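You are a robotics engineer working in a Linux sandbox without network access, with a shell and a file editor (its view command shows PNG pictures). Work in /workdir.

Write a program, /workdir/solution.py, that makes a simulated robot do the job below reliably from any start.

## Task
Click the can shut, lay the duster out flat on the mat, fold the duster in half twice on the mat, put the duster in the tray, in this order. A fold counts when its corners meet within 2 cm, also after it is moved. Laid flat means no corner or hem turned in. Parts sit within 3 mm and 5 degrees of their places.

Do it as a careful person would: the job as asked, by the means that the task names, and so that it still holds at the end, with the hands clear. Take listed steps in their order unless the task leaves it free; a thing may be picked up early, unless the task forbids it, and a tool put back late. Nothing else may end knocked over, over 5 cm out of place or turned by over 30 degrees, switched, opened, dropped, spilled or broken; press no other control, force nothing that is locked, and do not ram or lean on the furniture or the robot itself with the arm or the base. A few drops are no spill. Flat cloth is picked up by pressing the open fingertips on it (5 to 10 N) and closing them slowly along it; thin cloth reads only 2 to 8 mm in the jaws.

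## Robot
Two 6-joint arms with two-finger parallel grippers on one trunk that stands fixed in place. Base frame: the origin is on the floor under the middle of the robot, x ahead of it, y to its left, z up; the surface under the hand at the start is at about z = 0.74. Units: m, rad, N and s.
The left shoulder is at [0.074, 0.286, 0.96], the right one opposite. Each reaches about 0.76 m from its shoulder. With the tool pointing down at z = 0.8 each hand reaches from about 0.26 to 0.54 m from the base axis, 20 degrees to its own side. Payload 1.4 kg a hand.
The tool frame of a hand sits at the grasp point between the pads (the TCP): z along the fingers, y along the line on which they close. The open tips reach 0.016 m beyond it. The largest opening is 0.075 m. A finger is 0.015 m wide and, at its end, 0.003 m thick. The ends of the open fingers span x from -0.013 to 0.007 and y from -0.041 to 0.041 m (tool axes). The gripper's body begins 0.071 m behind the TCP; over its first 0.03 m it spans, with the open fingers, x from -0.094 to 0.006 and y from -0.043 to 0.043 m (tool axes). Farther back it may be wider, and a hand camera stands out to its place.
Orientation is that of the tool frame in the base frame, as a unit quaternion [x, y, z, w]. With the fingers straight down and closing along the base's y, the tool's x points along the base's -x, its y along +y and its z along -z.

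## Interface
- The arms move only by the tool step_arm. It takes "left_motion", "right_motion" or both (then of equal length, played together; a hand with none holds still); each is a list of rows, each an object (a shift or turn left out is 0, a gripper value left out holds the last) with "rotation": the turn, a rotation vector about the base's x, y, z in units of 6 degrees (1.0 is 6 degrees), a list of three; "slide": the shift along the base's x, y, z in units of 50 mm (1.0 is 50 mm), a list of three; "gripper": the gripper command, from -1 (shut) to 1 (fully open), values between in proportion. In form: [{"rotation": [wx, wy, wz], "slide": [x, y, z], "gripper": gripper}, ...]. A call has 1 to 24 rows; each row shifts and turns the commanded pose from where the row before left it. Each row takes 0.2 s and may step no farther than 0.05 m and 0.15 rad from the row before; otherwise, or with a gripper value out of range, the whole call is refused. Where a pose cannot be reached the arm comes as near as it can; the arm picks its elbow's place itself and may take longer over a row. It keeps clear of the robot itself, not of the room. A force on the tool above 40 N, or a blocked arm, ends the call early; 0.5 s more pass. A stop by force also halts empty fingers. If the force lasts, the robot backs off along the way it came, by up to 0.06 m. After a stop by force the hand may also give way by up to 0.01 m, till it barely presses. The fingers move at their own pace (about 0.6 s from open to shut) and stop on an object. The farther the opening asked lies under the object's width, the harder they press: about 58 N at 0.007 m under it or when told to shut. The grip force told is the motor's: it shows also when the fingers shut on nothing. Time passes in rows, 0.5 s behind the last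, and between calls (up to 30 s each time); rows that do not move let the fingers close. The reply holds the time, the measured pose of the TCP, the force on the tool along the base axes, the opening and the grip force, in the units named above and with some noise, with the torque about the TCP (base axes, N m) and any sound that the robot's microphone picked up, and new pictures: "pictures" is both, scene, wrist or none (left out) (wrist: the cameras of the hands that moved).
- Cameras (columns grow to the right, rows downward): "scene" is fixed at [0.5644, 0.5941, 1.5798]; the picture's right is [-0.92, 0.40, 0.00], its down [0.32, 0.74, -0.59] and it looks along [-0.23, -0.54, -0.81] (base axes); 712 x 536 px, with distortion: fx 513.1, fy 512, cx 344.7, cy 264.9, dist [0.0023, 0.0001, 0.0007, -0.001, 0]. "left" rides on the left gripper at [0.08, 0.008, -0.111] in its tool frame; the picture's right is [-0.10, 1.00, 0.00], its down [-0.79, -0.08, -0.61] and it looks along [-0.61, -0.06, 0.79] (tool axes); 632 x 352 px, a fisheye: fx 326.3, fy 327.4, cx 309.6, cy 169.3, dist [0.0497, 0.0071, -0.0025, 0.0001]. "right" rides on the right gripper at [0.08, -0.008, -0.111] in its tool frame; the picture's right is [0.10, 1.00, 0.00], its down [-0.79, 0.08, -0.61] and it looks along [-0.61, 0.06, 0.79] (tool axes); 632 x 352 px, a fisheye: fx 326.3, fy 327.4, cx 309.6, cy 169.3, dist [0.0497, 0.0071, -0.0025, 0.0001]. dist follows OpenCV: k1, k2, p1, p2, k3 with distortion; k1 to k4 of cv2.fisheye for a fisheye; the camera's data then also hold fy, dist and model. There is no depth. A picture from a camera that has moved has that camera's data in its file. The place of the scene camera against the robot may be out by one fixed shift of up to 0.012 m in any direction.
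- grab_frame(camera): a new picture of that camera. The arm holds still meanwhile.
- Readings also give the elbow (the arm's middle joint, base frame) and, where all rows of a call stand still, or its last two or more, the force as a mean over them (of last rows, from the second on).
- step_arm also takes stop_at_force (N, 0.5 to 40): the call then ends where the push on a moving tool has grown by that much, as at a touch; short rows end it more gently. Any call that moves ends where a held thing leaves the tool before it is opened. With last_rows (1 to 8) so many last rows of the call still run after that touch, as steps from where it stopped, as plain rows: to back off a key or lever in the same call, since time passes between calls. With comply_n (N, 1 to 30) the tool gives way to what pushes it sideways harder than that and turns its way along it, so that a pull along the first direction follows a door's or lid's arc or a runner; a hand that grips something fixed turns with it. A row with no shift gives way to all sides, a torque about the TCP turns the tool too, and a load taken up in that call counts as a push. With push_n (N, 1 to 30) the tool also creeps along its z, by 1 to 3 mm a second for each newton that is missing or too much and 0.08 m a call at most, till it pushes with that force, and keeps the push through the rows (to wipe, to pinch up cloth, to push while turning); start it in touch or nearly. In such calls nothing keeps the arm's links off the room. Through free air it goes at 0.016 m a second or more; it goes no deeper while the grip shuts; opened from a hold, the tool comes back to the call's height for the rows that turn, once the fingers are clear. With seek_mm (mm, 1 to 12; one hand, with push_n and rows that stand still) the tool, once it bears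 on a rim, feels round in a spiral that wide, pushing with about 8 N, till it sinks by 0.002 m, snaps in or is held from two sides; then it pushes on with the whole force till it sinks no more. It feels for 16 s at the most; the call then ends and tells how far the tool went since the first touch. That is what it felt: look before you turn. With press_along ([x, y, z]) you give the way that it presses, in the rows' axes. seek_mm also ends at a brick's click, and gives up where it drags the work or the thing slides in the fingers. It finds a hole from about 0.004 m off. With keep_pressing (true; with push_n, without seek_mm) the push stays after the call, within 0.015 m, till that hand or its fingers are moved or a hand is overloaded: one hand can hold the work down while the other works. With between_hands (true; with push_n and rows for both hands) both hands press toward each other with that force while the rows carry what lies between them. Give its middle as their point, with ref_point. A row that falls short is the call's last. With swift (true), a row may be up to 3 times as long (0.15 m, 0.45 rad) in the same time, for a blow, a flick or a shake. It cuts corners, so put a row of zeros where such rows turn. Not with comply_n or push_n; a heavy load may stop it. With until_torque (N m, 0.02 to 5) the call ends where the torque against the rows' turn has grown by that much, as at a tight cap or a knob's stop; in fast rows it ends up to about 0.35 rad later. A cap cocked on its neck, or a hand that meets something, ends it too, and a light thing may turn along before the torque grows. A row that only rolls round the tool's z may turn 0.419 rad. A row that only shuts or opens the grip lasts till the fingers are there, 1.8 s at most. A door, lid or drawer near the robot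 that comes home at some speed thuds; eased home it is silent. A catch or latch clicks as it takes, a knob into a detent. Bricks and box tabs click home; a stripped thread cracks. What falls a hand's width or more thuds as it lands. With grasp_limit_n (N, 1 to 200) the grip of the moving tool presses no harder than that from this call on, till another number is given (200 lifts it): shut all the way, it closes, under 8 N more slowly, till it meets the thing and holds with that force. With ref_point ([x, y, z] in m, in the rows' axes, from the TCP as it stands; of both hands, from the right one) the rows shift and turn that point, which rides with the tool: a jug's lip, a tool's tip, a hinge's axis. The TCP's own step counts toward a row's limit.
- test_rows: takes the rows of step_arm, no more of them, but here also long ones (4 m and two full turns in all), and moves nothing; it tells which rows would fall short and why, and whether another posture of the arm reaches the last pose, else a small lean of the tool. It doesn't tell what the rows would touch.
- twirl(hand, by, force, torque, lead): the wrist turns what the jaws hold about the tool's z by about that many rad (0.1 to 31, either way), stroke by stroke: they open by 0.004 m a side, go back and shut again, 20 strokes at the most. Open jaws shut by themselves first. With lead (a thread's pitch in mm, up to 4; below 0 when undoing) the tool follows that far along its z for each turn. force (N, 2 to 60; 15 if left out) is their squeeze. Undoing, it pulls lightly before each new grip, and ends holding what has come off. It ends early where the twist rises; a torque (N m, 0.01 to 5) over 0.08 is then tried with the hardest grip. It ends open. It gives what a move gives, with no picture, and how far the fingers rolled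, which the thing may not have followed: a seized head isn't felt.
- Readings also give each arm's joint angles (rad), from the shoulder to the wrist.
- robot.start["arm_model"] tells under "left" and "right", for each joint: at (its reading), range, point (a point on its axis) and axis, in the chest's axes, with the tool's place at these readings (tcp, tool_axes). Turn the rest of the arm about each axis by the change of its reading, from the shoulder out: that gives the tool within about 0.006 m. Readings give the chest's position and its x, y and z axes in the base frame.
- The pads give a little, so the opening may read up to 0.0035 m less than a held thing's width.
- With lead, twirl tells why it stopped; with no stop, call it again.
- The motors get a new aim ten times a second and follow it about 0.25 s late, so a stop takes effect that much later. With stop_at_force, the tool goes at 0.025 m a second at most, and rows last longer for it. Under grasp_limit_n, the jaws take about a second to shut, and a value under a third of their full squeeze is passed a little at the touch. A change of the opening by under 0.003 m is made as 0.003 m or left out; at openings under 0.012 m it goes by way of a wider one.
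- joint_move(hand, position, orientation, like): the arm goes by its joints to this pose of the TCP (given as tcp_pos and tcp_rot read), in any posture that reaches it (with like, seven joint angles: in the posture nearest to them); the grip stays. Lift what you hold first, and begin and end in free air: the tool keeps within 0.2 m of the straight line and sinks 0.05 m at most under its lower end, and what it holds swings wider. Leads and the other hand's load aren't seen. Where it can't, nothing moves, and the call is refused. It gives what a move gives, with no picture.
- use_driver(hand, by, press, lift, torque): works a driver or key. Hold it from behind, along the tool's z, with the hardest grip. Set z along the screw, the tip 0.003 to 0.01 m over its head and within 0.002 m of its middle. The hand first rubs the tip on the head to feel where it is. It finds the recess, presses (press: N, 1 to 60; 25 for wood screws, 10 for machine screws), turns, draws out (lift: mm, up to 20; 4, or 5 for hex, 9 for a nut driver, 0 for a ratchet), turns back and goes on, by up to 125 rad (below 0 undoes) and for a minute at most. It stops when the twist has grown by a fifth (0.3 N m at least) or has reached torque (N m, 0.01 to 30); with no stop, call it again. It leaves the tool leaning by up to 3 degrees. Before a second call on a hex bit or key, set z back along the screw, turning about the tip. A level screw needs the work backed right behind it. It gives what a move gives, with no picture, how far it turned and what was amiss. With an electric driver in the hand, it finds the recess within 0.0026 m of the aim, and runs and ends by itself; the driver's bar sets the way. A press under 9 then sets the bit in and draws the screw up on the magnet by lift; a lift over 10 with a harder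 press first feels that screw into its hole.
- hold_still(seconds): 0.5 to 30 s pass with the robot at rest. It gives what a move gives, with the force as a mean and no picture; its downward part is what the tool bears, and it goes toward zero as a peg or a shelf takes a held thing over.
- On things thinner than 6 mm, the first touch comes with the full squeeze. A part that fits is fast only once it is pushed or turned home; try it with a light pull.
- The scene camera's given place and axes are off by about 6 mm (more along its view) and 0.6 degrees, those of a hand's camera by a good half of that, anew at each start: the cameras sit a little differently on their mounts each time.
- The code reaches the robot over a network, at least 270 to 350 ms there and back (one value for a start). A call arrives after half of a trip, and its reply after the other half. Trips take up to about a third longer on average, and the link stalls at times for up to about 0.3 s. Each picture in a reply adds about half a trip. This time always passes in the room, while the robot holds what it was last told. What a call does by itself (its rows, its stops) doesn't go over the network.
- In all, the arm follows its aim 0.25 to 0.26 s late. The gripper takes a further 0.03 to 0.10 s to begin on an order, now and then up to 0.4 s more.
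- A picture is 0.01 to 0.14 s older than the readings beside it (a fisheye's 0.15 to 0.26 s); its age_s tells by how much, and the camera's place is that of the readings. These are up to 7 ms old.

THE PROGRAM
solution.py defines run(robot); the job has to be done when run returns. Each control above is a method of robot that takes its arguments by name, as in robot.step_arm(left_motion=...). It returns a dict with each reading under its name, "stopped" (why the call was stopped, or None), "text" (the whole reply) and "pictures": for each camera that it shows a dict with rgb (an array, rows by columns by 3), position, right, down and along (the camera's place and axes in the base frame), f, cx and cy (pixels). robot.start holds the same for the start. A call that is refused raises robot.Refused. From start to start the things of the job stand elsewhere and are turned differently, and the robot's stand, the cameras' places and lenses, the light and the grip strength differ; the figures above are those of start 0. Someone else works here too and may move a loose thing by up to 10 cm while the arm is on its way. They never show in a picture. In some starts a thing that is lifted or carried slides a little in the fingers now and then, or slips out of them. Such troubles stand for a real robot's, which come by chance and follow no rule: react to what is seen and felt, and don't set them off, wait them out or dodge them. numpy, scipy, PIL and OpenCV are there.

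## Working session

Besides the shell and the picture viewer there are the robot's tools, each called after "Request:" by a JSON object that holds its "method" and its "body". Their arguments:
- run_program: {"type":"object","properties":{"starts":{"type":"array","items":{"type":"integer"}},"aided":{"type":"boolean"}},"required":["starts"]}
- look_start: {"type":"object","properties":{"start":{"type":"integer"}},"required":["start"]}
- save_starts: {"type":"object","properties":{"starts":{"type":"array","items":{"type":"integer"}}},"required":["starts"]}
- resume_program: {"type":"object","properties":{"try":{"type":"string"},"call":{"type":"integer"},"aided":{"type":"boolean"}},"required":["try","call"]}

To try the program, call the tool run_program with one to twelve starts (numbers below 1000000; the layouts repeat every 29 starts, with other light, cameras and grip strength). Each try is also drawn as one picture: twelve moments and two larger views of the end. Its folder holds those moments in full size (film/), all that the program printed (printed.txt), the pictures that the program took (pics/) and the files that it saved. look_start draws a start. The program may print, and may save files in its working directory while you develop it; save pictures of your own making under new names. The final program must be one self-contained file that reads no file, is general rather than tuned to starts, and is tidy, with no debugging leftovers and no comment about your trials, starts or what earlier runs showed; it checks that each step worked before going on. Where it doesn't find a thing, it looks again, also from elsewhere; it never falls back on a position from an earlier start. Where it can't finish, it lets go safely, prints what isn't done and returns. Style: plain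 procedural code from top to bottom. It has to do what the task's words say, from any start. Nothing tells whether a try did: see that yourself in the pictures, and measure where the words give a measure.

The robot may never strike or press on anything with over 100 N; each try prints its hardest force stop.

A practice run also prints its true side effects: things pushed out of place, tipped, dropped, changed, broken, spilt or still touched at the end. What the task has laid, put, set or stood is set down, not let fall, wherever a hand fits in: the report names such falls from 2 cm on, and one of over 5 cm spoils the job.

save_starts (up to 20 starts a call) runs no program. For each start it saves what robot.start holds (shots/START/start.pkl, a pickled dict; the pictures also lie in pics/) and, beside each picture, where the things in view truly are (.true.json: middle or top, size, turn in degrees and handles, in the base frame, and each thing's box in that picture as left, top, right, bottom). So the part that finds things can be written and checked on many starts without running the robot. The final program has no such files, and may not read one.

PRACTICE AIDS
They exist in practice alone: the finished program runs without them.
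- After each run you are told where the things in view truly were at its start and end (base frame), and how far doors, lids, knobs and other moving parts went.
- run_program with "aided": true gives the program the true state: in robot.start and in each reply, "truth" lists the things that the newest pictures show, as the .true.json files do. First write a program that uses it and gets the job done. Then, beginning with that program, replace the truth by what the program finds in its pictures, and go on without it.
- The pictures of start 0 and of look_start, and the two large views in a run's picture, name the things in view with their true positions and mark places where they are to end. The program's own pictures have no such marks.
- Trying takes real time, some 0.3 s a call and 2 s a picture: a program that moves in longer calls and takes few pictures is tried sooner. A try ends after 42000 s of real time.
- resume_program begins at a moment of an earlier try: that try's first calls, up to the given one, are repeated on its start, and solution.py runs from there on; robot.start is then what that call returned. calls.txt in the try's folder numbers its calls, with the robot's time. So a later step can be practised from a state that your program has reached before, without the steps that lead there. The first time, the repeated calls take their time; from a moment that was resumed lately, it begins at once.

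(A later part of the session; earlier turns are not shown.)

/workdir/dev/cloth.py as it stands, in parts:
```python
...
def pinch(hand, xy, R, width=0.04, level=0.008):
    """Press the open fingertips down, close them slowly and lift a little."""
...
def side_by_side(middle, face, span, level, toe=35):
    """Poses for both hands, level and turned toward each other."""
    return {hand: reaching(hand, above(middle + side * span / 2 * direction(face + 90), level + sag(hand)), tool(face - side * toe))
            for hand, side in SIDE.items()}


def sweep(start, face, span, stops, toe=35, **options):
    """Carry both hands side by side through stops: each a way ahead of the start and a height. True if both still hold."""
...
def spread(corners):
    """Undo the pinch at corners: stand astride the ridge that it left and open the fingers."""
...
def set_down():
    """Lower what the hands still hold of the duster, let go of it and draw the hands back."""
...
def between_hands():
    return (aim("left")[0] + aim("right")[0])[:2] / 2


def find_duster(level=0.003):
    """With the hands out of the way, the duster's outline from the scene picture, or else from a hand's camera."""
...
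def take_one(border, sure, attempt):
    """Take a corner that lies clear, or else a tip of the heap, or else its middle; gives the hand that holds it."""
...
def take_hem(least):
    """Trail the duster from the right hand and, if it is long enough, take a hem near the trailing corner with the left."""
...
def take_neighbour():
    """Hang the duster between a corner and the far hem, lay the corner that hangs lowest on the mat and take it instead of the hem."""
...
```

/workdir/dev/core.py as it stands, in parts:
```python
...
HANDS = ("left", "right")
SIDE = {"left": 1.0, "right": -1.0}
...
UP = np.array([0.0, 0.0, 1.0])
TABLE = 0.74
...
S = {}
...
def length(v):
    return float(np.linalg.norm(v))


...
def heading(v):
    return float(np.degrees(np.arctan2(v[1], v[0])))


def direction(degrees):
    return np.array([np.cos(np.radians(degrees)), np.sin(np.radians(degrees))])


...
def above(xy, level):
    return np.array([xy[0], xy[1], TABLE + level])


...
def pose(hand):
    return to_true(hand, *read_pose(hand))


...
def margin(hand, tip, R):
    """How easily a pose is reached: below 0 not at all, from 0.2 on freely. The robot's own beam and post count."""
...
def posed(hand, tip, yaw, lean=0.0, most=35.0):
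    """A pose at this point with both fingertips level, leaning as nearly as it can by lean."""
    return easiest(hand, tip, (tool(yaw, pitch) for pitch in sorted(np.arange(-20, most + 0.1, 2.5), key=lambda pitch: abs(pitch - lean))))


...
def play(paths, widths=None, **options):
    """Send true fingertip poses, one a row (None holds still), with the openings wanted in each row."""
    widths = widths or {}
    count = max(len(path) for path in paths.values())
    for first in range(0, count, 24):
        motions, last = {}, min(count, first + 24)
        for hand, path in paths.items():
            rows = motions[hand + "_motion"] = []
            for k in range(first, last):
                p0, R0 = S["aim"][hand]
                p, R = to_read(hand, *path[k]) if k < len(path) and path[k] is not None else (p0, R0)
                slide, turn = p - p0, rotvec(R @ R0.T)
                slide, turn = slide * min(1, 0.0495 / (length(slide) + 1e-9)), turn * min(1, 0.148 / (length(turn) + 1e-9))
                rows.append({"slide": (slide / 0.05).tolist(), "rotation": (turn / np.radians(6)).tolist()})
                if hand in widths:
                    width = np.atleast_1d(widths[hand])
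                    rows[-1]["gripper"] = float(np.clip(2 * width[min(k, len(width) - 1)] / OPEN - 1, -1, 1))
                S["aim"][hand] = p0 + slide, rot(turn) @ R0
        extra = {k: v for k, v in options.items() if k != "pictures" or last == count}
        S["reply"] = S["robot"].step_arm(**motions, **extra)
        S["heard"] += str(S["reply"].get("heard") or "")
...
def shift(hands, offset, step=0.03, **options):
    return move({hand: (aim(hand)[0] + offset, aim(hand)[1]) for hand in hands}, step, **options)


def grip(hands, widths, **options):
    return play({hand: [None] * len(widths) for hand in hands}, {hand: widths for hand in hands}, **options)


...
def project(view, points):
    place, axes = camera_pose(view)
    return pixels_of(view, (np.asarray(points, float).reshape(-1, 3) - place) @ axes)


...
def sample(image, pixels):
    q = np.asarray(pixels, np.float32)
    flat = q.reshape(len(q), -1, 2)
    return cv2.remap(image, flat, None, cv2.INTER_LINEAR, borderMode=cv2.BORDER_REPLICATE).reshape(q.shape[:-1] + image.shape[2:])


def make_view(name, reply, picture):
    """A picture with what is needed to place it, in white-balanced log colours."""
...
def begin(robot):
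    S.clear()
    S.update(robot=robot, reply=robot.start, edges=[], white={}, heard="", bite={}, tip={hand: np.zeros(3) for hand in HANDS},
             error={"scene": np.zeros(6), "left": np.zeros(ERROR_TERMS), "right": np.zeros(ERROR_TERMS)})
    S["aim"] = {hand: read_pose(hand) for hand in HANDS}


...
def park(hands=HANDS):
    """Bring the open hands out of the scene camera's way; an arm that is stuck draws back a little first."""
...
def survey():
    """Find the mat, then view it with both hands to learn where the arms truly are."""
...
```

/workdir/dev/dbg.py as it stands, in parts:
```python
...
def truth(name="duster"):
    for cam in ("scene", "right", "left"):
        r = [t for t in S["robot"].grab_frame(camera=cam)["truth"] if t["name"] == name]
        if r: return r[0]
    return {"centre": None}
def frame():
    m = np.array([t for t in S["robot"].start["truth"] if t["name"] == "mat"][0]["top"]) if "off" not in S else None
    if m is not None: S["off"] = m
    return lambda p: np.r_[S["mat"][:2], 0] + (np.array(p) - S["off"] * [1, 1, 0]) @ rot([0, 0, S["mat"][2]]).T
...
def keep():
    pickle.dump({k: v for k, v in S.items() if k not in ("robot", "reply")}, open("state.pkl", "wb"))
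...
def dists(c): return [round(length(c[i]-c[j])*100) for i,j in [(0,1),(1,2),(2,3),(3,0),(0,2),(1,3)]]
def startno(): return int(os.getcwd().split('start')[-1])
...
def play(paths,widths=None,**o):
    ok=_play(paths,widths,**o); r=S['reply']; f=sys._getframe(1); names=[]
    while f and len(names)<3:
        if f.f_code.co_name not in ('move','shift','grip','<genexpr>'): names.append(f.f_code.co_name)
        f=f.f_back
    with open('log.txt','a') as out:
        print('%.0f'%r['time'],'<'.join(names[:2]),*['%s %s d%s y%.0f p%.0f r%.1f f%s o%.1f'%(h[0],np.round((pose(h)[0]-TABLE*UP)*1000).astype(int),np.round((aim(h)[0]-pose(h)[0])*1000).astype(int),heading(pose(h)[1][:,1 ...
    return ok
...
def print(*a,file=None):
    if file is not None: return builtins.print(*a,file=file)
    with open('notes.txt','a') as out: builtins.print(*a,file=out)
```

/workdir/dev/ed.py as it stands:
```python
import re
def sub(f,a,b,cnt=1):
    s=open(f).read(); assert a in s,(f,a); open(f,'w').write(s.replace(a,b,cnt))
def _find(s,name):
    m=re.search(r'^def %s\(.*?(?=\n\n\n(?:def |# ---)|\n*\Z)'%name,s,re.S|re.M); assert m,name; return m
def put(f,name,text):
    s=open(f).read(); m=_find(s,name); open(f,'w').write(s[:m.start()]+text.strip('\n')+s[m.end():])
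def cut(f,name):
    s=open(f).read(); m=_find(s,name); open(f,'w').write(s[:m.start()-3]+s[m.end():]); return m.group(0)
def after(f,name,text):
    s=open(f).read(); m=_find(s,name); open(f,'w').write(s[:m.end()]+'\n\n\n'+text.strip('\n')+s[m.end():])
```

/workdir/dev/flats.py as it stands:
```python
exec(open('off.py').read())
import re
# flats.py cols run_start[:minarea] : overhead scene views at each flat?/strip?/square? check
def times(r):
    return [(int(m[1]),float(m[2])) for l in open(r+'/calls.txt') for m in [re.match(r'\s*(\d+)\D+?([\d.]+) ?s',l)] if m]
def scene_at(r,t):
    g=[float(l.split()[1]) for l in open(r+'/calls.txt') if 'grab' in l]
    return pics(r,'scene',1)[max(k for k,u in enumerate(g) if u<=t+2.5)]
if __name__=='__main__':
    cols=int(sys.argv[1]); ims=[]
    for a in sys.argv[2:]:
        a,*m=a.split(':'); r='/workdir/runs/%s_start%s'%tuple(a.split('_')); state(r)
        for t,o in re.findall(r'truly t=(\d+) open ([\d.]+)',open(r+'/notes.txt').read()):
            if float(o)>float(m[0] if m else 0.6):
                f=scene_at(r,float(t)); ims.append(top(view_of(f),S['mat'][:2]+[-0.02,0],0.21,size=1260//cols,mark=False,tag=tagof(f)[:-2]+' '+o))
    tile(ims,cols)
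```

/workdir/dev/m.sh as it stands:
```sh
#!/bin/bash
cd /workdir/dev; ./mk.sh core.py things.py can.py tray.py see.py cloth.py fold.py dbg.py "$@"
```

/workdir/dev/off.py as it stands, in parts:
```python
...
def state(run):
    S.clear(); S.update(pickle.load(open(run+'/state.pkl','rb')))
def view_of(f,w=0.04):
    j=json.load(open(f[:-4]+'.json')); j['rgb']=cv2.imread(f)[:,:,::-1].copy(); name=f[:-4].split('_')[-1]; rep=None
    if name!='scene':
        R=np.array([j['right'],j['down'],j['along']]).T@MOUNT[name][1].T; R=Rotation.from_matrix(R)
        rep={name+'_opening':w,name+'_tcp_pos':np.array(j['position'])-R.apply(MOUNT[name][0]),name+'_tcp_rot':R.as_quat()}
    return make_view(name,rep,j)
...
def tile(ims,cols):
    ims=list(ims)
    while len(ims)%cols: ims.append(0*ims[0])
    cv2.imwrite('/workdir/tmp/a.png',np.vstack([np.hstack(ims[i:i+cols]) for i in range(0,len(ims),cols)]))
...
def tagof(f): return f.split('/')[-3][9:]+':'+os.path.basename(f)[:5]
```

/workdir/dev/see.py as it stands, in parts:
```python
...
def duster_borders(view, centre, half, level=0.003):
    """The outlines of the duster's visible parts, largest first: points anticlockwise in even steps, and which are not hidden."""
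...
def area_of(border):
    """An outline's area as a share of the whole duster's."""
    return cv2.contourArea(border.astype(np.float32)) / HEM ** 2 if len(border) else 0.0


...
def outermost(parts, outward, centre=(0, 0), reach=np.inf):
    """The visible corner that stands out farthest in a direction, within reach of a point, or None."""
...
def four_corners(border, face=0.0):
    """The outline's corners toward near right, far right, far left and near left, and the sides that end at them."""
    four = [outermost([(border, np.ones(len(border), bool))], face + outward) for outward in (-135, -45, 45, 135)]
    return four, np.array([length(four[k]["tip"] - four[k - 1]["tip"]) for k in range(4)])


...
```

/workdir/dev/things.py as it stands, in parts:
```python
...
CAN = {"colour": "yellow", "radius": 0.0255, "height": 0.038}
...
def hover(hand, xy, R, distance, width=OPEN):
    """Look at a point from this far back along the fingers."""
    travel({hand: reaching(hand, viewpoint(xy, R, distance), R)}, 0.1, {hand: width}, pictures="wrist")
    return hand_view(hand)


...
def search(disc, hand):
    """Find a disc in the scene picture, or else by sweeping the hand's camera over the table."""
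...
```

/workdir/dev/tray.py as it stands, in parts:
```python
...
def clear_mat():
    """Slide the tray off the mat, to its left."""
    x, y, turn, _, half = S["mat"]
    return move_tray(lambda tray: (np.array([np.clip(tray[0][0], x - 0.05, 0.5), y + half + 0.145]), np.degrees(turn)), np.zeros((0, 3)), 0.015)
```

View /workdir/tmp/a.png

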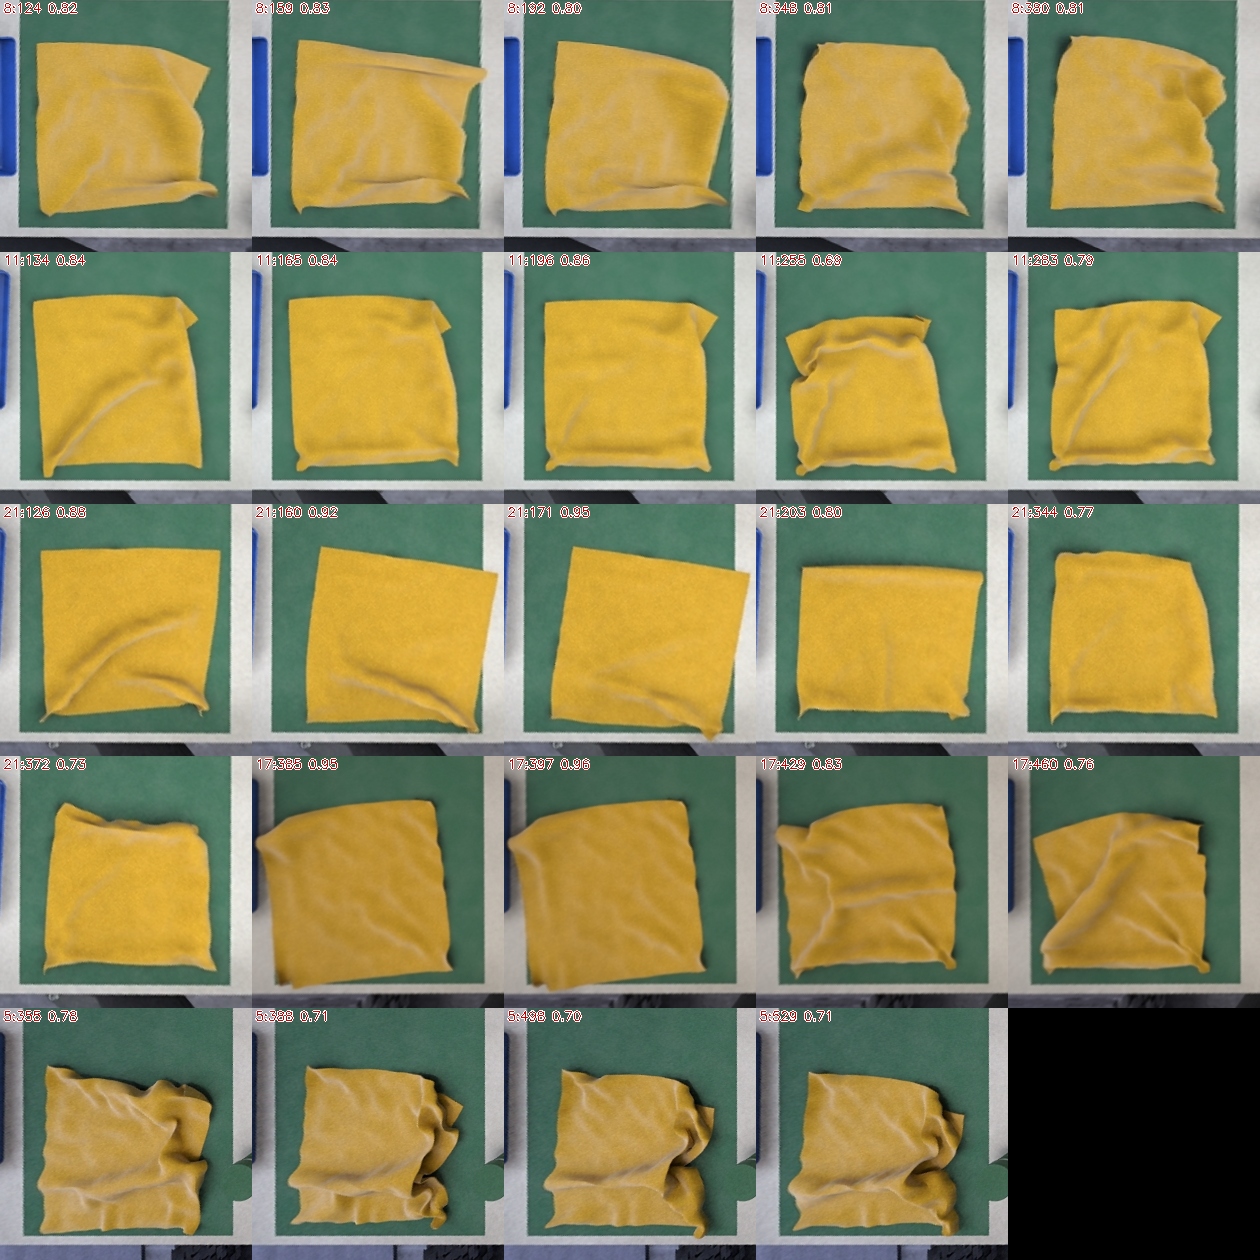

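```bash
cd /workdir/dev; grep -l swift *.py; cd ../runs; for s in 0 1 3 9 16 28; do echo "--- $s"; grep -v -E "^can |seek|press|pinch|crept|^hang|^back|^down|^over|over l|^coming| end |^scooped|^open| corner" 070_start$s/notes.txt | sed -e 's/array//g; s/ top [0-9.]*//; s/, / /g; s/\[\[.*\]\]//' | awk '/^flat\?|^== flat|^== once|^== twice/{printf "\n%s", $0; next} {printf " |%s", $0}' | cut -c1-620; echo; done
```

```text
e10.py
--- 0
 |== can True t=65 |== tray t=90
flat? 0.243 [0.222 0.118 0.139 0.096] [(67 11) (180 20) (104 3) (103 1)] 0.114 | truly t=92 open 0.24 [10 15 9 11 11 20] | hang open 0.17 [26 23 15 12 3 37] | tail (([0.397 0.188]) 180 (0 0) 0.315)
flat? 0.388 [0.219 0.296 0.031 0.28 ] [(113 4) (66 7) (117 3) (77 7)] 0.029 | truly t=174 open 0.36 [24 23 17 21 4 30] | hang open 0.13 [19 5 21 9 21 17] | tail (([0.388 0.121]) 98 (0.025 0.025) 0.245) | hang open 0.13 [19 4 19 10 21 16] | regrip (([0.402 0.008]) 180 (0 0)) | hang open 0.12 [21 6 8 7 15 14] | tail (([0.43  0.049]) 104 (0.04 0.04) 0.192) | hang open 0.15 [17 8 19 7 16 19] | regrip (([0.438 0.008]) 102 (0.025 0.08)) | hang open 0.10 [19 16 13 23 33 10] | tail (([0.409 0.139]) 100 (0.12 0.06) 0.274) | next (([0.323 0.051]) 90 (0.16 0.25) 0.237) | wedge open 0.58 [20 16 28 24 33 13] | hang3 far 0.42 
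flat? 0.862 [0.283 0.256 0.283 0.285] [(39 0) (114 3) (90 3) (90 1)] -0.016 | truly t=464 open 0.88 [22 28 29 28 38 37]
flat? 0.895 [0.294 0.267 0.285 0.284] [(69 7) (104 6) (90 2) (92 3)] -0.014 | truly t=494 open 0.92 [24 28 29 29 39 37] | hang3 far 0.43 open 0.12 [17 27 28 27 34 36]
flat? 0.906 [0.292 0.265 0.29  0.29 ] [(47 0) (100 7) (90 2) (86 2)] -0.020 | truly t=560 open 0.93 [26 28 29 28 41 38]
flat? 0.927 [0.287 0.271 0.29  0.295] [(85 8) (100 7) (89 3) (92 4)] -0.019 | truly t=585 open 0.95 [26 28 29 28 41 38]
== flat True t=585 | lower left [] | lower right [(([ 0.353 -0.089]) 90 3)] | lower left [(([0.295 0.174]) 99 1)] | lower right [] |released open 0.42  [32 274 39 277 273 282] |strip? 0.407 [0.29  0.112 0.308 0.119] [(94 6) (74 4) (91 2) (91 7)] | truly open 0.43  [27 276 38 285 276 287]
== once t=683

--- 1
 |== can True t=65 |== tray t=90
flat? 0.250 [0.105 0.14  0.122 0.178] [(51 0) (180 20) (99 4) (11 0)] 0.186 | truly t=93 open 0.25 [11 17 8 12 13 20] | hang open 0.17 [27 24 14 13 3 38] | tail (([0.313 0.199]) 87 (0.06 0.08) 0.319) | next (([0.337 0.101]) 91 (0.2 0.12) 0.264) | wedge open 0.51 [27 25 7 16 10 30] | hang3 far 0.43 open 0.21 [25 24 27 23 34 36]
flat? 0.919 [0.274 0.287 0.295 0.276] [(85 1) (92 2) (90 3) (98 1)] -0.007 | truly t=224 open 0.94 [28 29 30 29 41 40]
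flat? 0.941 [0.28  0.295 0.295 0.279] [(89 3) (91 2) (90 3) (97 1)] -0.007 | truly t=248 open 0.96 [28 29 30 28 41 40]
== flat True t=248 | lower left [] | lower right [] | lower left [(([0.332 0.222]) 90 2)] | lower right [(([ 0.307 -0.071]) 93 0)] |released open 0.50  [279 16 295 14 286 289] |strip? 0.485 [0.299 0.147 0.302 0.133] [(88 2) (86 4) (96 2) (89 5)] | truly open 0.51  [285 8 297 16 287 295]
== once t=324 | scoop 28.8 z -0.1 o 5.0 |lifted open 0.42  [258 12 283 19 271 271] | spare 10.9 short 77.3 z 44.4 | spare 10.6 short 62.2 z 29.3 | spare 9.2 short 46.7 z 22.6 | spare 1.2 short 33.3 z 22.7 |square? 0.230 [0.142 0.15  0.134 0.125] [(95 2) (94 5) (100 1) (119 2)] | truly open 0.24  [59 27 73 19 72 54]
== twice t=385 | scoop 35.8 z 6.3 o 3.5 |lifted open 0.11  [36 19 48 9 47 34] |== stowed t=450 |stowed open 0.25  [53 26 31 12 40 43]

--- 3
 |== can True t=68 |== tray t=93
flat? 0.218 [0.085 0.118 0.126 0.172] [(81 0) (180 20) (103 4) (180 20)] 0.128 | truly t=95 open 0.25 [9 16 8 11 10 20] | hang open 0.18 [26 24 14 14 2 38] | tail (([0.447 0.129]) 92 (0.12 0.06) 0.309) | next (([ 0.32  -0.029]) 91 (0.16 0.25) 0.255) | wedge open 0.67 [26 25 11 29 20 35]
flat? 0.718 [0.285 0.294 0.291 0.164] [(89 2) (77 5) (110 3) (94 1)] 0.022 | truly t=236 open 0.75 [29 27 12 29 22 39] | hang3 far 0.40 open 0.13 [24 28 24 26 36 37]
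flat? 0.861 [0.264 0.28  0.285 0.242] [(71 2) (92 2) (88 3) (66 2)] -0.018 | truly t=324 open 0.88 [28 29 24 27 37 40]
flat? 0.897 [0.278 0.287 0.268 0.251] [(97 3) (92 2) (180 20) (101 1)] -0.012 | truly t=348 open 0.92 [28 29 24 28 37 40] | hang3 far 0.41 open 0.09 [23 30 23 26 35 37]
flat? 0.939 [0.28  0.289 0.293 0.284] [(83 3) (93 2) (92 2) (91 1)] -0.019 | truly t=418 open 0.96 [29 30 29 28 41 41]
flat? 0.961 [0.289 0.293 0.293 0.282] [(92 4) (93 2) (93 2) (93 2)] -0.017 | truly t=452 open 0.99 [29 30 28 29 41 41]
== flat True t=452 | lower left [(([0.332 0.133]) 87 1)] | lower right [(([ 0.359 -0.15 ]) 100 1)] |released open 0.49  [13 293 10 283 292 284] |strip? 0.478 [0.293 0.136 0.305 0.135] [(90 5) (97 2) (87 2) (89 4)] | truly open 0.50  [11 293 11 280 290 283]
== once t=538 | scoop 23.6 z -0.7 o 3.6 |lifted open 0.43  [18 278 9 266 275 270] | spare 16.6 short 73.9 z 26.2 | spare 5.4 short 49.1 z 20.7 | spare -0.6 short 42.9 z 28.5 |square? 0.265 [0.157 0.153 0.134 0.147] [(86 3) (92 3) (138 0) (93 5)] | truly open 0.28  [21 15 6 25 21 16]
== twice t=600 | scoop 30.7 z 2.4 o 2.9 |lifted open 0.18  [20 244 6 223 225 242] |== stowed t=660 |stowed open 0.41  [13 245 34 222 254 213]

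--- 9
 |== can True t=84 |== tray t=114
flat? 0.183 [0.076 0.188 0.    0.171] [(97 3) (76 4) (76 4) (180 20)] 0.170 | truly t=116 open 0.24 [9 18 10 9 17 14] | hang open 0.17 [25 24 14 17 6 37] | tail (([0.331 0.29 ]) 95 (0.06 0.04) 0.323) | next (([0.379 0.238]) 83 (0.025 0.12) 0.263) | wedge open 0.41 [27 24 19 19 3 34] | hang3 far 0.38 open 0.20 [24 24 28 24 35 36]
flat? 0.889 [0.269 0.25  0.283 0.275] [(96 0) (180 20) (90 3) (98 2)] -0.027 | truly t=252 open 0.90 [27 26 25 28 34 40]
flat? 0.918 [0.29  0.245 0.283 0.285] [(96 1) (139 0) (90 3) (88 3)] -0.024 | truly t=282 open 0.94 [28 26 25 28 35 41] | hang3 far 0.37 open 0.10 [27 27 27 23 36 38]
flat? 0.941 [0.285 0.289 0.295 0.282] [(89 2) (92 2) (91 3) (75 1)] -0.017 | truly t=344 open 0.98 [28 29 29 28 40 41]
flat? 0.959 [0.292 0.285 0.295 0.287] [(90 3) (92 3) (91 3) (90 2)] -0.017 | truly t=374 open 0.98 [28 29 29 28 40 41]
== flat True t=374 | lower left [(([0.351 0.326]) 91 1)] | lower right [] | lower left [(([0.35  0.326]) 92 1)] | lower right [(([0.316 0.035]) 94 2)] |released open 0.50  [275 13 298 19 288 285] |strip? 0.485 [0.297 0.146 0.308 0.129] [(89 3) (91 4) (50 0) (89 3)] | truly open 0.50  [282 7 298 18 288 291]
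== once t=462

--- 16
 |== can True t=98 |== tray t=124
flat? 0.239 [0.115 0.23  0.051 0.182] [(72 2) (82 7) (180 20) (54 0)] 0.171 | truly t=127 open 0.29 [10 17 10 10 12 19] | hang open 0.18 [25 22 15 13 3 36] | tail (([0.451 0.218]) 85 (0.08 0.08) 0.346) | next (([0.354 0.089]) 90 (0.2 0.2) 0.265) | wedge open 0.52 [27 23 13 22 11 32] | hang3 far 0.40 open 0.19 [26 22 28 23 35 35]
flat? 0.817 [0.273 0.257 0.32  0.239] [(75 3) (88 3) (61 8) (89 3)] -0.004 | truly t=250 open 0.84 [28 23 29 22 37 35] | hang3 far 0.39 open 0.11 [26 23 29 22 36 36]
flat? 0.862 [0.27  0.26  0.309 0.262] [(55 0) (69 2) (76 4) (77 1)] -0.013 | truly t=309 open 0.89 [28 25 29 27 38 39]
flat? 0.889 [0.275 0.255 0.294 0.299] [(98 2) (53 0) (82 5) (74 3)] -0.011 | truly t=334 open 0.93 [28 25 29 29 38 41] | hang3 far 0.39 open 0.12 [26 27 29 22 35 38]
flat? 0.940 [0.284 0.288 0.299 0.283] [(78 6) (91 1) (90 4) (84 2)] -0.020 | truly t=397 open 0.97 [28 29 30 29 41 41]
flat? 0.969 [0.281 0.297 0.299 0.293] [(88 4) (89 2) (91 3) (93 2)] -0.012 | truly t=422 open 0.99 [28 30 30 30 42 41]
== flat True t=422 | lower left [] | lower right [] | lower left [(([0.326 0.232]) 91 2)] | lower right [(([ 0.287 -0.062]) 91 1)] |released open 0.51  [287 11 298 11 290 294] |strip? 0.488 [0.298 0.134 0.302 0.143] [(89 2) (99 3) (90 2) (90 1)] | truly open 0.52  [289 9 299 11 291 297]
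== once t=508 | scoop 27.4 z -1.5 o 4.7 |lifted open 0.47  [280 6 290 10 284 287] | spare 7.2 short 78.3 z 44.9 | spare 6.8 short 67.8 z 28.2 | spare 2.0 short 55.7 z 24.7 |square? 0.253 [0.14  0.154 0.148 0.148] [(180 20) (93 2) (89 4) (92 1)] | truly open 0.27  [11 4 19 8 12 18]
== twice t=566 | scoop 29.4 z 4.4 o 3.4 |lifted open 0.11  [22 9 228 202 26 224] |== stowed t=627 |stowed open 0.27  [14 3 79 68 12 81]

--- 28
 |== can True t=71 |== tray t=96
flat? 0.274 [0.219 0.125 0.137 0.111] [(75 4) (180 20) (100 4) (49 0)] 0.182 | truly t=98 open 0.24 [9 16 9 11 11 20] | hang open 0.16 [26 22 15 11 4 36] | tail (([0.384 0.15 ]) 88 (0.08 0.08) 0.329) | next (([0.332 0.036]) 92 (0.16 0.2) 0.255) | wedge open 0.54 [26 24 9 21 14 32] | hang3 far 0.43 open 0.19 [25 21 27 23 33 35]
flat? 0.935 [0.294 0.285 0.294 0.281] [(80 5) (91 1) (90 2) (98 1)] -0.015 | truly t=224 open 0.95 [28 29 30 29 41 40]
flat? 0.945 [0.292 0.282 0.294 0.282] [(92 3) (90 2) (90 2) (96 2)] -0.014 | truly t=248 open 0.97 [29 29 30 29 41 41]
== flat True t=248 | lower left [] | lower right [] | lower left [(([0.325 0.178]) 91 1)] | lower right [(([ 0.295 -0.118]) 90 0)] |released open 0.50  [278 14 297 24 290 287] |strip? 0.479 [0.3   0.133 0.309 0.133] [(88 2) (70 4) (100 3) (88 3)] | truly open 0.50  [278 14 297 22 288 288]
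== once t=333 | scoop 24.9 z 0.3 o 4.1 |lifted open 0.44  [274 13 291 20 282 284] | spare 15.6 short 78.5 z 43.5 | spare 8.3 short 52.7 z 19.7 | spare 3.0 short 41.2 z 20.1 | spare -0.1 short 36.2 z 26.2 |square? 0.254 [0.153 0.156 0.144 0.147] [(84 2) (94 5) (98 4) (87 5)] | truly open 0.26  [10 9 10 6 5 13]
== twice t=395 | scoop 34.7 z 4.8 o 3.6 |lifted open 0.12  [13 5 16 5 14 15] |== stowed t=455 |stowed open 0.26  [6 8 5 2 4 8]
```

```bash
cd /workdir/dev; python3 flats.py 6 070_0 070_1 070_3 070_9 070_16 070_28
```

```text
(no output)
```

View /workdir/tmp/a.png

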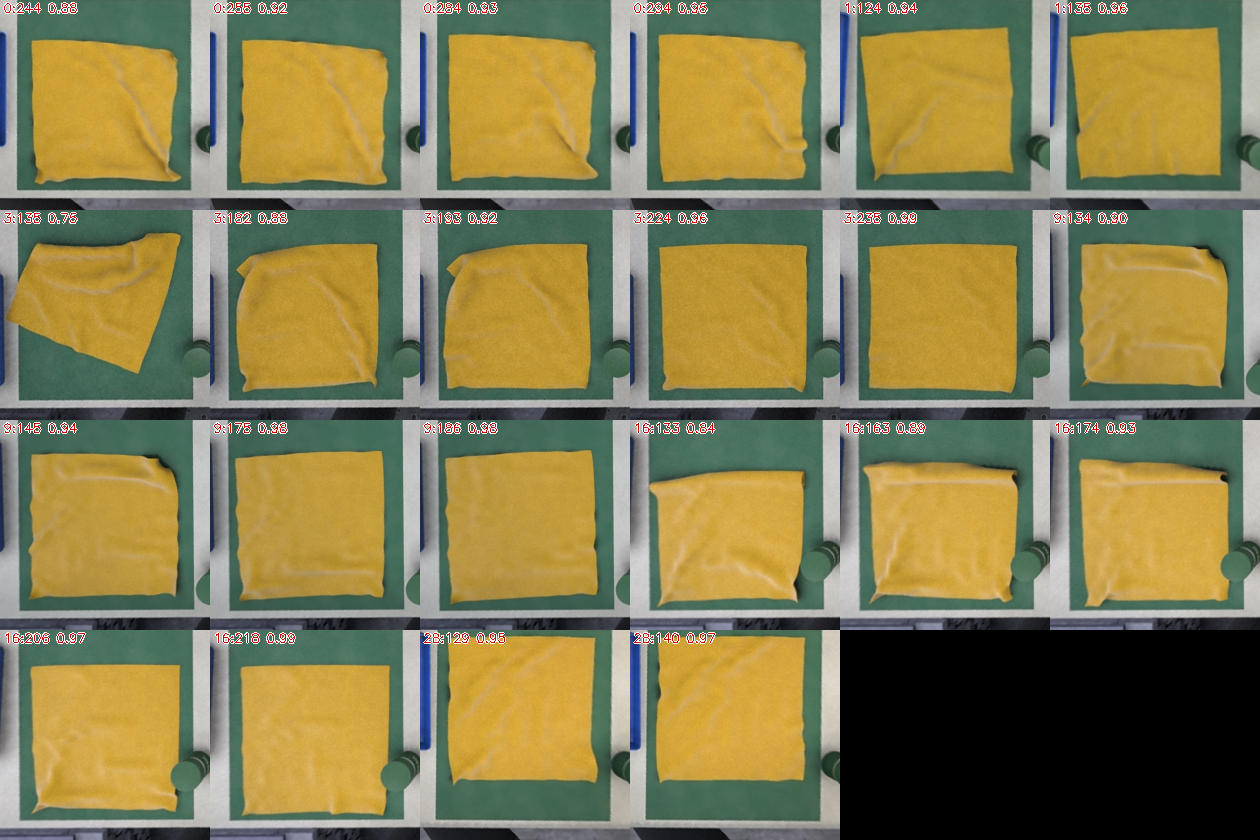

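```bash
cd /workdir/dev; cat e10.py; cat > hangs.py <<'P'
exec(open('flats.py').read().split("if __name__")[0])
ims=[]
for a in sys.argv[2:]:
    r='/workdir/runs/%s_start%s'%tuple(a.split('_')); state(r)
    L=open(r+'/log.txt').read().split('\n')
    for i,l in enumerate(L):
        if 'sweep<lay_out' in l and 'sweep<lay_out' in L[i-2] and 'sweep<lay_out' not in L[i-3]:
            f=scene_at(r,float(l.split()[0])-1); v=view_of(f); p=np.array(re.findall(r'[lr] \[\s*(-?\d+)\s+(-?\d+)\s+(-?\d+)',l),float).mean(0)/1000
            u,w=project(v,above(p,0.17))[0]; im=cv2.getRectSubPix(v['rgb'][:,:,::-1].copy(),(280,380),(float(u),float(w))); im=cv2.resize(im,(210,285),interpolation=cv2.INTER_AREA); cv2.putText(im,tagof(f),(3,12),0,.45,(0,0,255),1); ims.append(im)
tile(ims[:18],int(sys.argv[1]))
P
python3 hangs.py 6 070_21 070_16 070_8 070_1 070_28 070_9
```

```text
def shake(hands, v, n=2):
    rows={h+'_motion':[{'slide':(np.array(v)*s/0.05).tolist()} for s in [1,-1]*n+[0,0,0]] for h in hands}
    S['reply']=S['robot'].step_arm(**rows,swift=True,pictures='wrist'); print(S['reply']['stopped'])
def run(robot):
    restore(robot,'011_start1'); mx,my=S['mat'][:2]
    both(mx+0.0,my,0.24,0.38,35,rest=2); note('hang')
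    shake(HANDS,[0.1,0,0],3); note('x')
    shake(HANDS,[0,0,-0.1],3); note('z')
    shake(HANDS,[0,0.1,0],3); note('y')
    grip(['right'],[0.05]*3); shift(['right'],[0,-0.1,0.0]); move({'left':posed('left',above((mx,my),0.44),-45,30,70)},rest=3); note('one')
    move({'right':posed('right',above((mx-0.1,my-0.22),0.2),60,80,90)},rest=3,pictures='wrist')
    shake(['left'],[0.1,0,0],3); note('x')
    grip(['right'],[0.05]*2,pictures='wrist')
```

View /workdir/tmp/a.png

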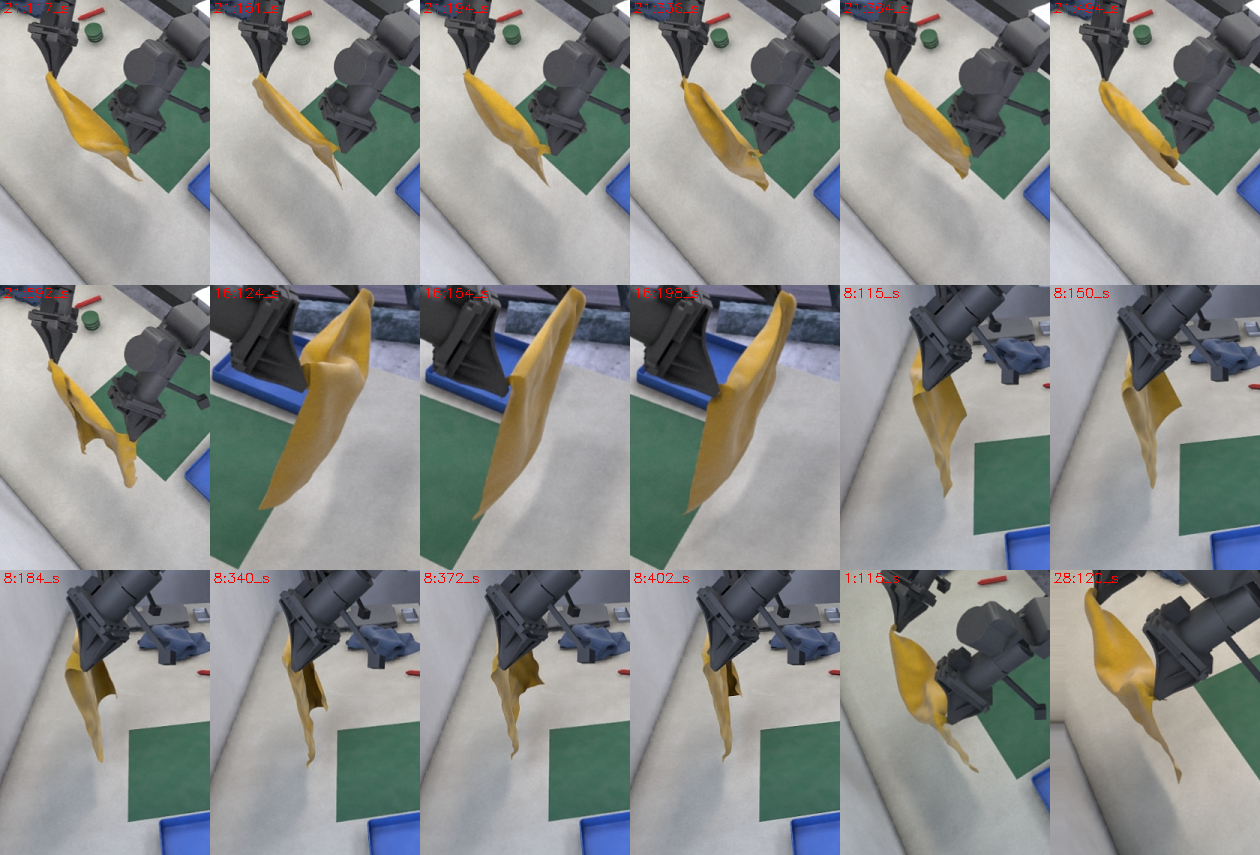

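```bash
cd /workdir/dev; python3 - <<'P'
exec(open('ed.py').read())
sub('core.py','''    count = max(len(path) for path in paths.values())
''','''    count, pace = max(len(path) for path in paths.values()), 3 if options.get("swift") else 1
''')
sub('core.py','slide * min(1, 0.0495 / (length(slide) + 1e-9)), turn * min(1, 0.148 / (length(turn) + 1e-9))','slide * min(1, pace * 0.0495 / (length(slide) + 1e-9)), turn * min(1, pace * 0.148 / (length(turn) + 1e-9))')
sub('dbg.py','''        r = [t for t in S["robot"].grab_frame(camera=cam)["truth"] if t["name"] == name]''','''        g = S["robot"].grab_frame(camera=cam); r = [t for t in g["truth"] if t["name"] == name]
        if cam == "scene": LAST[:] = [g["pictures"][cam]]''')
open('dbg.py','a').write('''LAST=[]; COUNT=[0]
def shot(tag):
    v=make_view('scene',S['reply'],LAST[0]); size=315; c=S['mat'][:2]+[-0.01,0.03]; g=np.linspace(0.25,-0.25,size); X,Y=np.meshgrid(c[0]+g,c[1]+g,indexing='ij')
    px=project(v,np.c_[X.ravel(),Y.ravel(),np.full(X.size,TABLE+0.003)]).reshape(size,size,2); COUNT[0]+=1
    cv2.imwrite('s%03d_%s.jpg'%(COUNT[0],tag.strip().replace(' ','_').replace('?','')),sample(v['rgb'],px)[:,:,::-1]); return COUNT[0]
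def report(tag):
    t=truth(); c=frame()(t['own_corners']); print('#%d'%shot('%s %.2f'%(tag,t['lies_open'])),tag.strip(),'%.2f'%t['lies_open'],dists(c),'z',np.round((c[:,2]-TABLE)*100).astype(int)); return c
def pairs(tag):
    t=truth(); c=frame()(t['own_corners']); print('#%d'%shot(tag),tag.strip(),'%.2f'%t['lies_open'],((c-TABLE*UP)*1000).round().astype(int).tolist(),sorted(round(length(c[i]-c[j])*1000) for i,j in [(0,1),(1,2),(2,3),(3,0),(0,2),(1,3)])); return c
def mark(tag):
    print('== %s t=%.0f'%(tag,S['reply']['time'])); keep()
''')
P
cat > sh.py <<'P'
import sys,glob,cv2,numpy as np,os,re
# sh.py cols run regex [starts...] : the saved overhead shots
cols=int(sys.argv[1]); W=1260//cols; ims=[]
for r in ['/workdir/runs/%s_start%s'%(sys.argv[2],s) for s in sys.argv[4:]] or sorted(glob.glob('/workdir/runs/%s_*'%sys.argv[2]),key=lambda r:int(r.split('start')[1])):
    for f in sorted(glob.glob(r+'/s*.jpg')):
        b=os.path.basename(f)[1:-4]
        if re.search(sys.argv[3],b):
            im=cv2.resize(cv2.imread(f),(W,W),interpolation=cv2.INTER_AREA); t=r.split('start')[1]+':'+b.lstrip('0')
            cv2.putText(im,t,(2,11),0,.4,(0,0,0),3); cv2.putText(im,t,(2,11),0,.4,(255,255,255),1); ims.append(im)
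print(len(ims))
while len(ims)%cols: ims.append(0*ims[0])
cv2.imwrite('/workdir/tmp/a.png',np.vstack([np.hstack(ims[i:i+cols]) for i in range(0,len(ims),cols)]))
P
cat > e34.py <<'P'
def lay_variant(span, toe, fast, low=0.012):
    start = np.array([max(S["mat"][0] - S["mat"][3] + 0.025, 0.25)+(0.025 if toe>80 else 0), S["mat"][1] + 0.005])
    far = next((ahead for ahead in np.arange(0.38, 0.28, -0.01)
                if min(margin(hand, *goal) for hand, goal in side_by_side(start + [ahead, 0], 0, span, 0.3, toe).items()) > 0.15), 0.28)
    sweep(between_hands(), 0, span - 0.02, [(0.03, 0.15)], toe)
    sweep(start, 0, span - 0.005, [(far-0.27, 0.32)], toe)
    report('hang')
    if fast:
        goals=[side_by_side(start+[a,0],0,span-0.005,l,toe) for a,l in [(far-0.135,0.32),(far,0.3),(far-0.07,0.18),(far-0.17,0.11)]]
        ok=play({h:[g[h] for g in goals]+[None] for h in HANDS},swift=True)
    else:
        sweep(start, 0, span, [(far, 0.3), (far-0.01,0.27 if toe>80 else 0.25), (far - 0.15, 0.19 if toe>80 else 0.17), (0.13, 0.095)], toe)
    ok=sweep(start, 0, span, [(0.06, 0.04), (0.0, low)], toe)
    report('lay %s%d'%('F' if fast else 'S',toe)); return ok
def take_end(hand, corner, face, along):
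    side=SIDE[hand]
    for deeper in (0,0.005):
        R=posed(hand,above(corner['point']+[0.02,0],0),face-90*side)[1]
        parts = duster_borders(hover(hand, corner["point"]+0.01*direction(face), R, 0.08, 0.06), corner["point"], 0.1)
        corner = outermost(parts, face+135*side, corner["point"], 0.05)
        if corner is None: return False
        if pinch(hand, corner['tip']+(along+deeper)*direction(face)+0.01*direction(face-90*side),R): return True
def run(robot):
    begin(robot); survey(); frame(); park(); S['can']=search(CAN,'right'); clear_mat(); mark('tray')
    hand=take_one(*find_duster(),0)
    if not (hand=='right' and take_hem(0.2) and take_neighbour()): return set_down()
    for toe,fast in ((35,1),(35,0),(65,1),(10,1),(35,1)):
        if not lay_variant(0.255,toe,fast): break
    b,_=find_duster(); four,_=four_corners(b); report('free')
    if area_of(b)<0.6: return
    spread({"right": four[0], "left": four[3]})
    for along in (0.026,0.014)[::1 if startno()%2 else -1]:
        b,_=find_duster(); four,_=four_corners(b); report('before'); mark('along %.3f'%along)
        face=heading(four[3]['tip']-four[0]['tip'])-90
        if not (take_end('right',four[0],face,along) and take_end('left',four[3],face,along)): continue
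        span=length(pose('left')[0]-pose('right')[0]); print('span %.3f'%span); grip(HANDS,[0],pictures='wrist')
        for fast in (0,1):
            lay_variant(min(span+0.01,0.272),90,fast,0.025)
        grip(HANDS,[0.04]*4,pictures='wrist'); shift(HANDS,np.array([-0.025,0,0.005]),0.01); shift(HANDS,0.05*UP,pictures='wrist')
        set_down(); report('after %.3f'%along)
    set_down(); keep()
P
./m.sh e34.py
```

```text
dups ['play', 'report', 'pairs']
```

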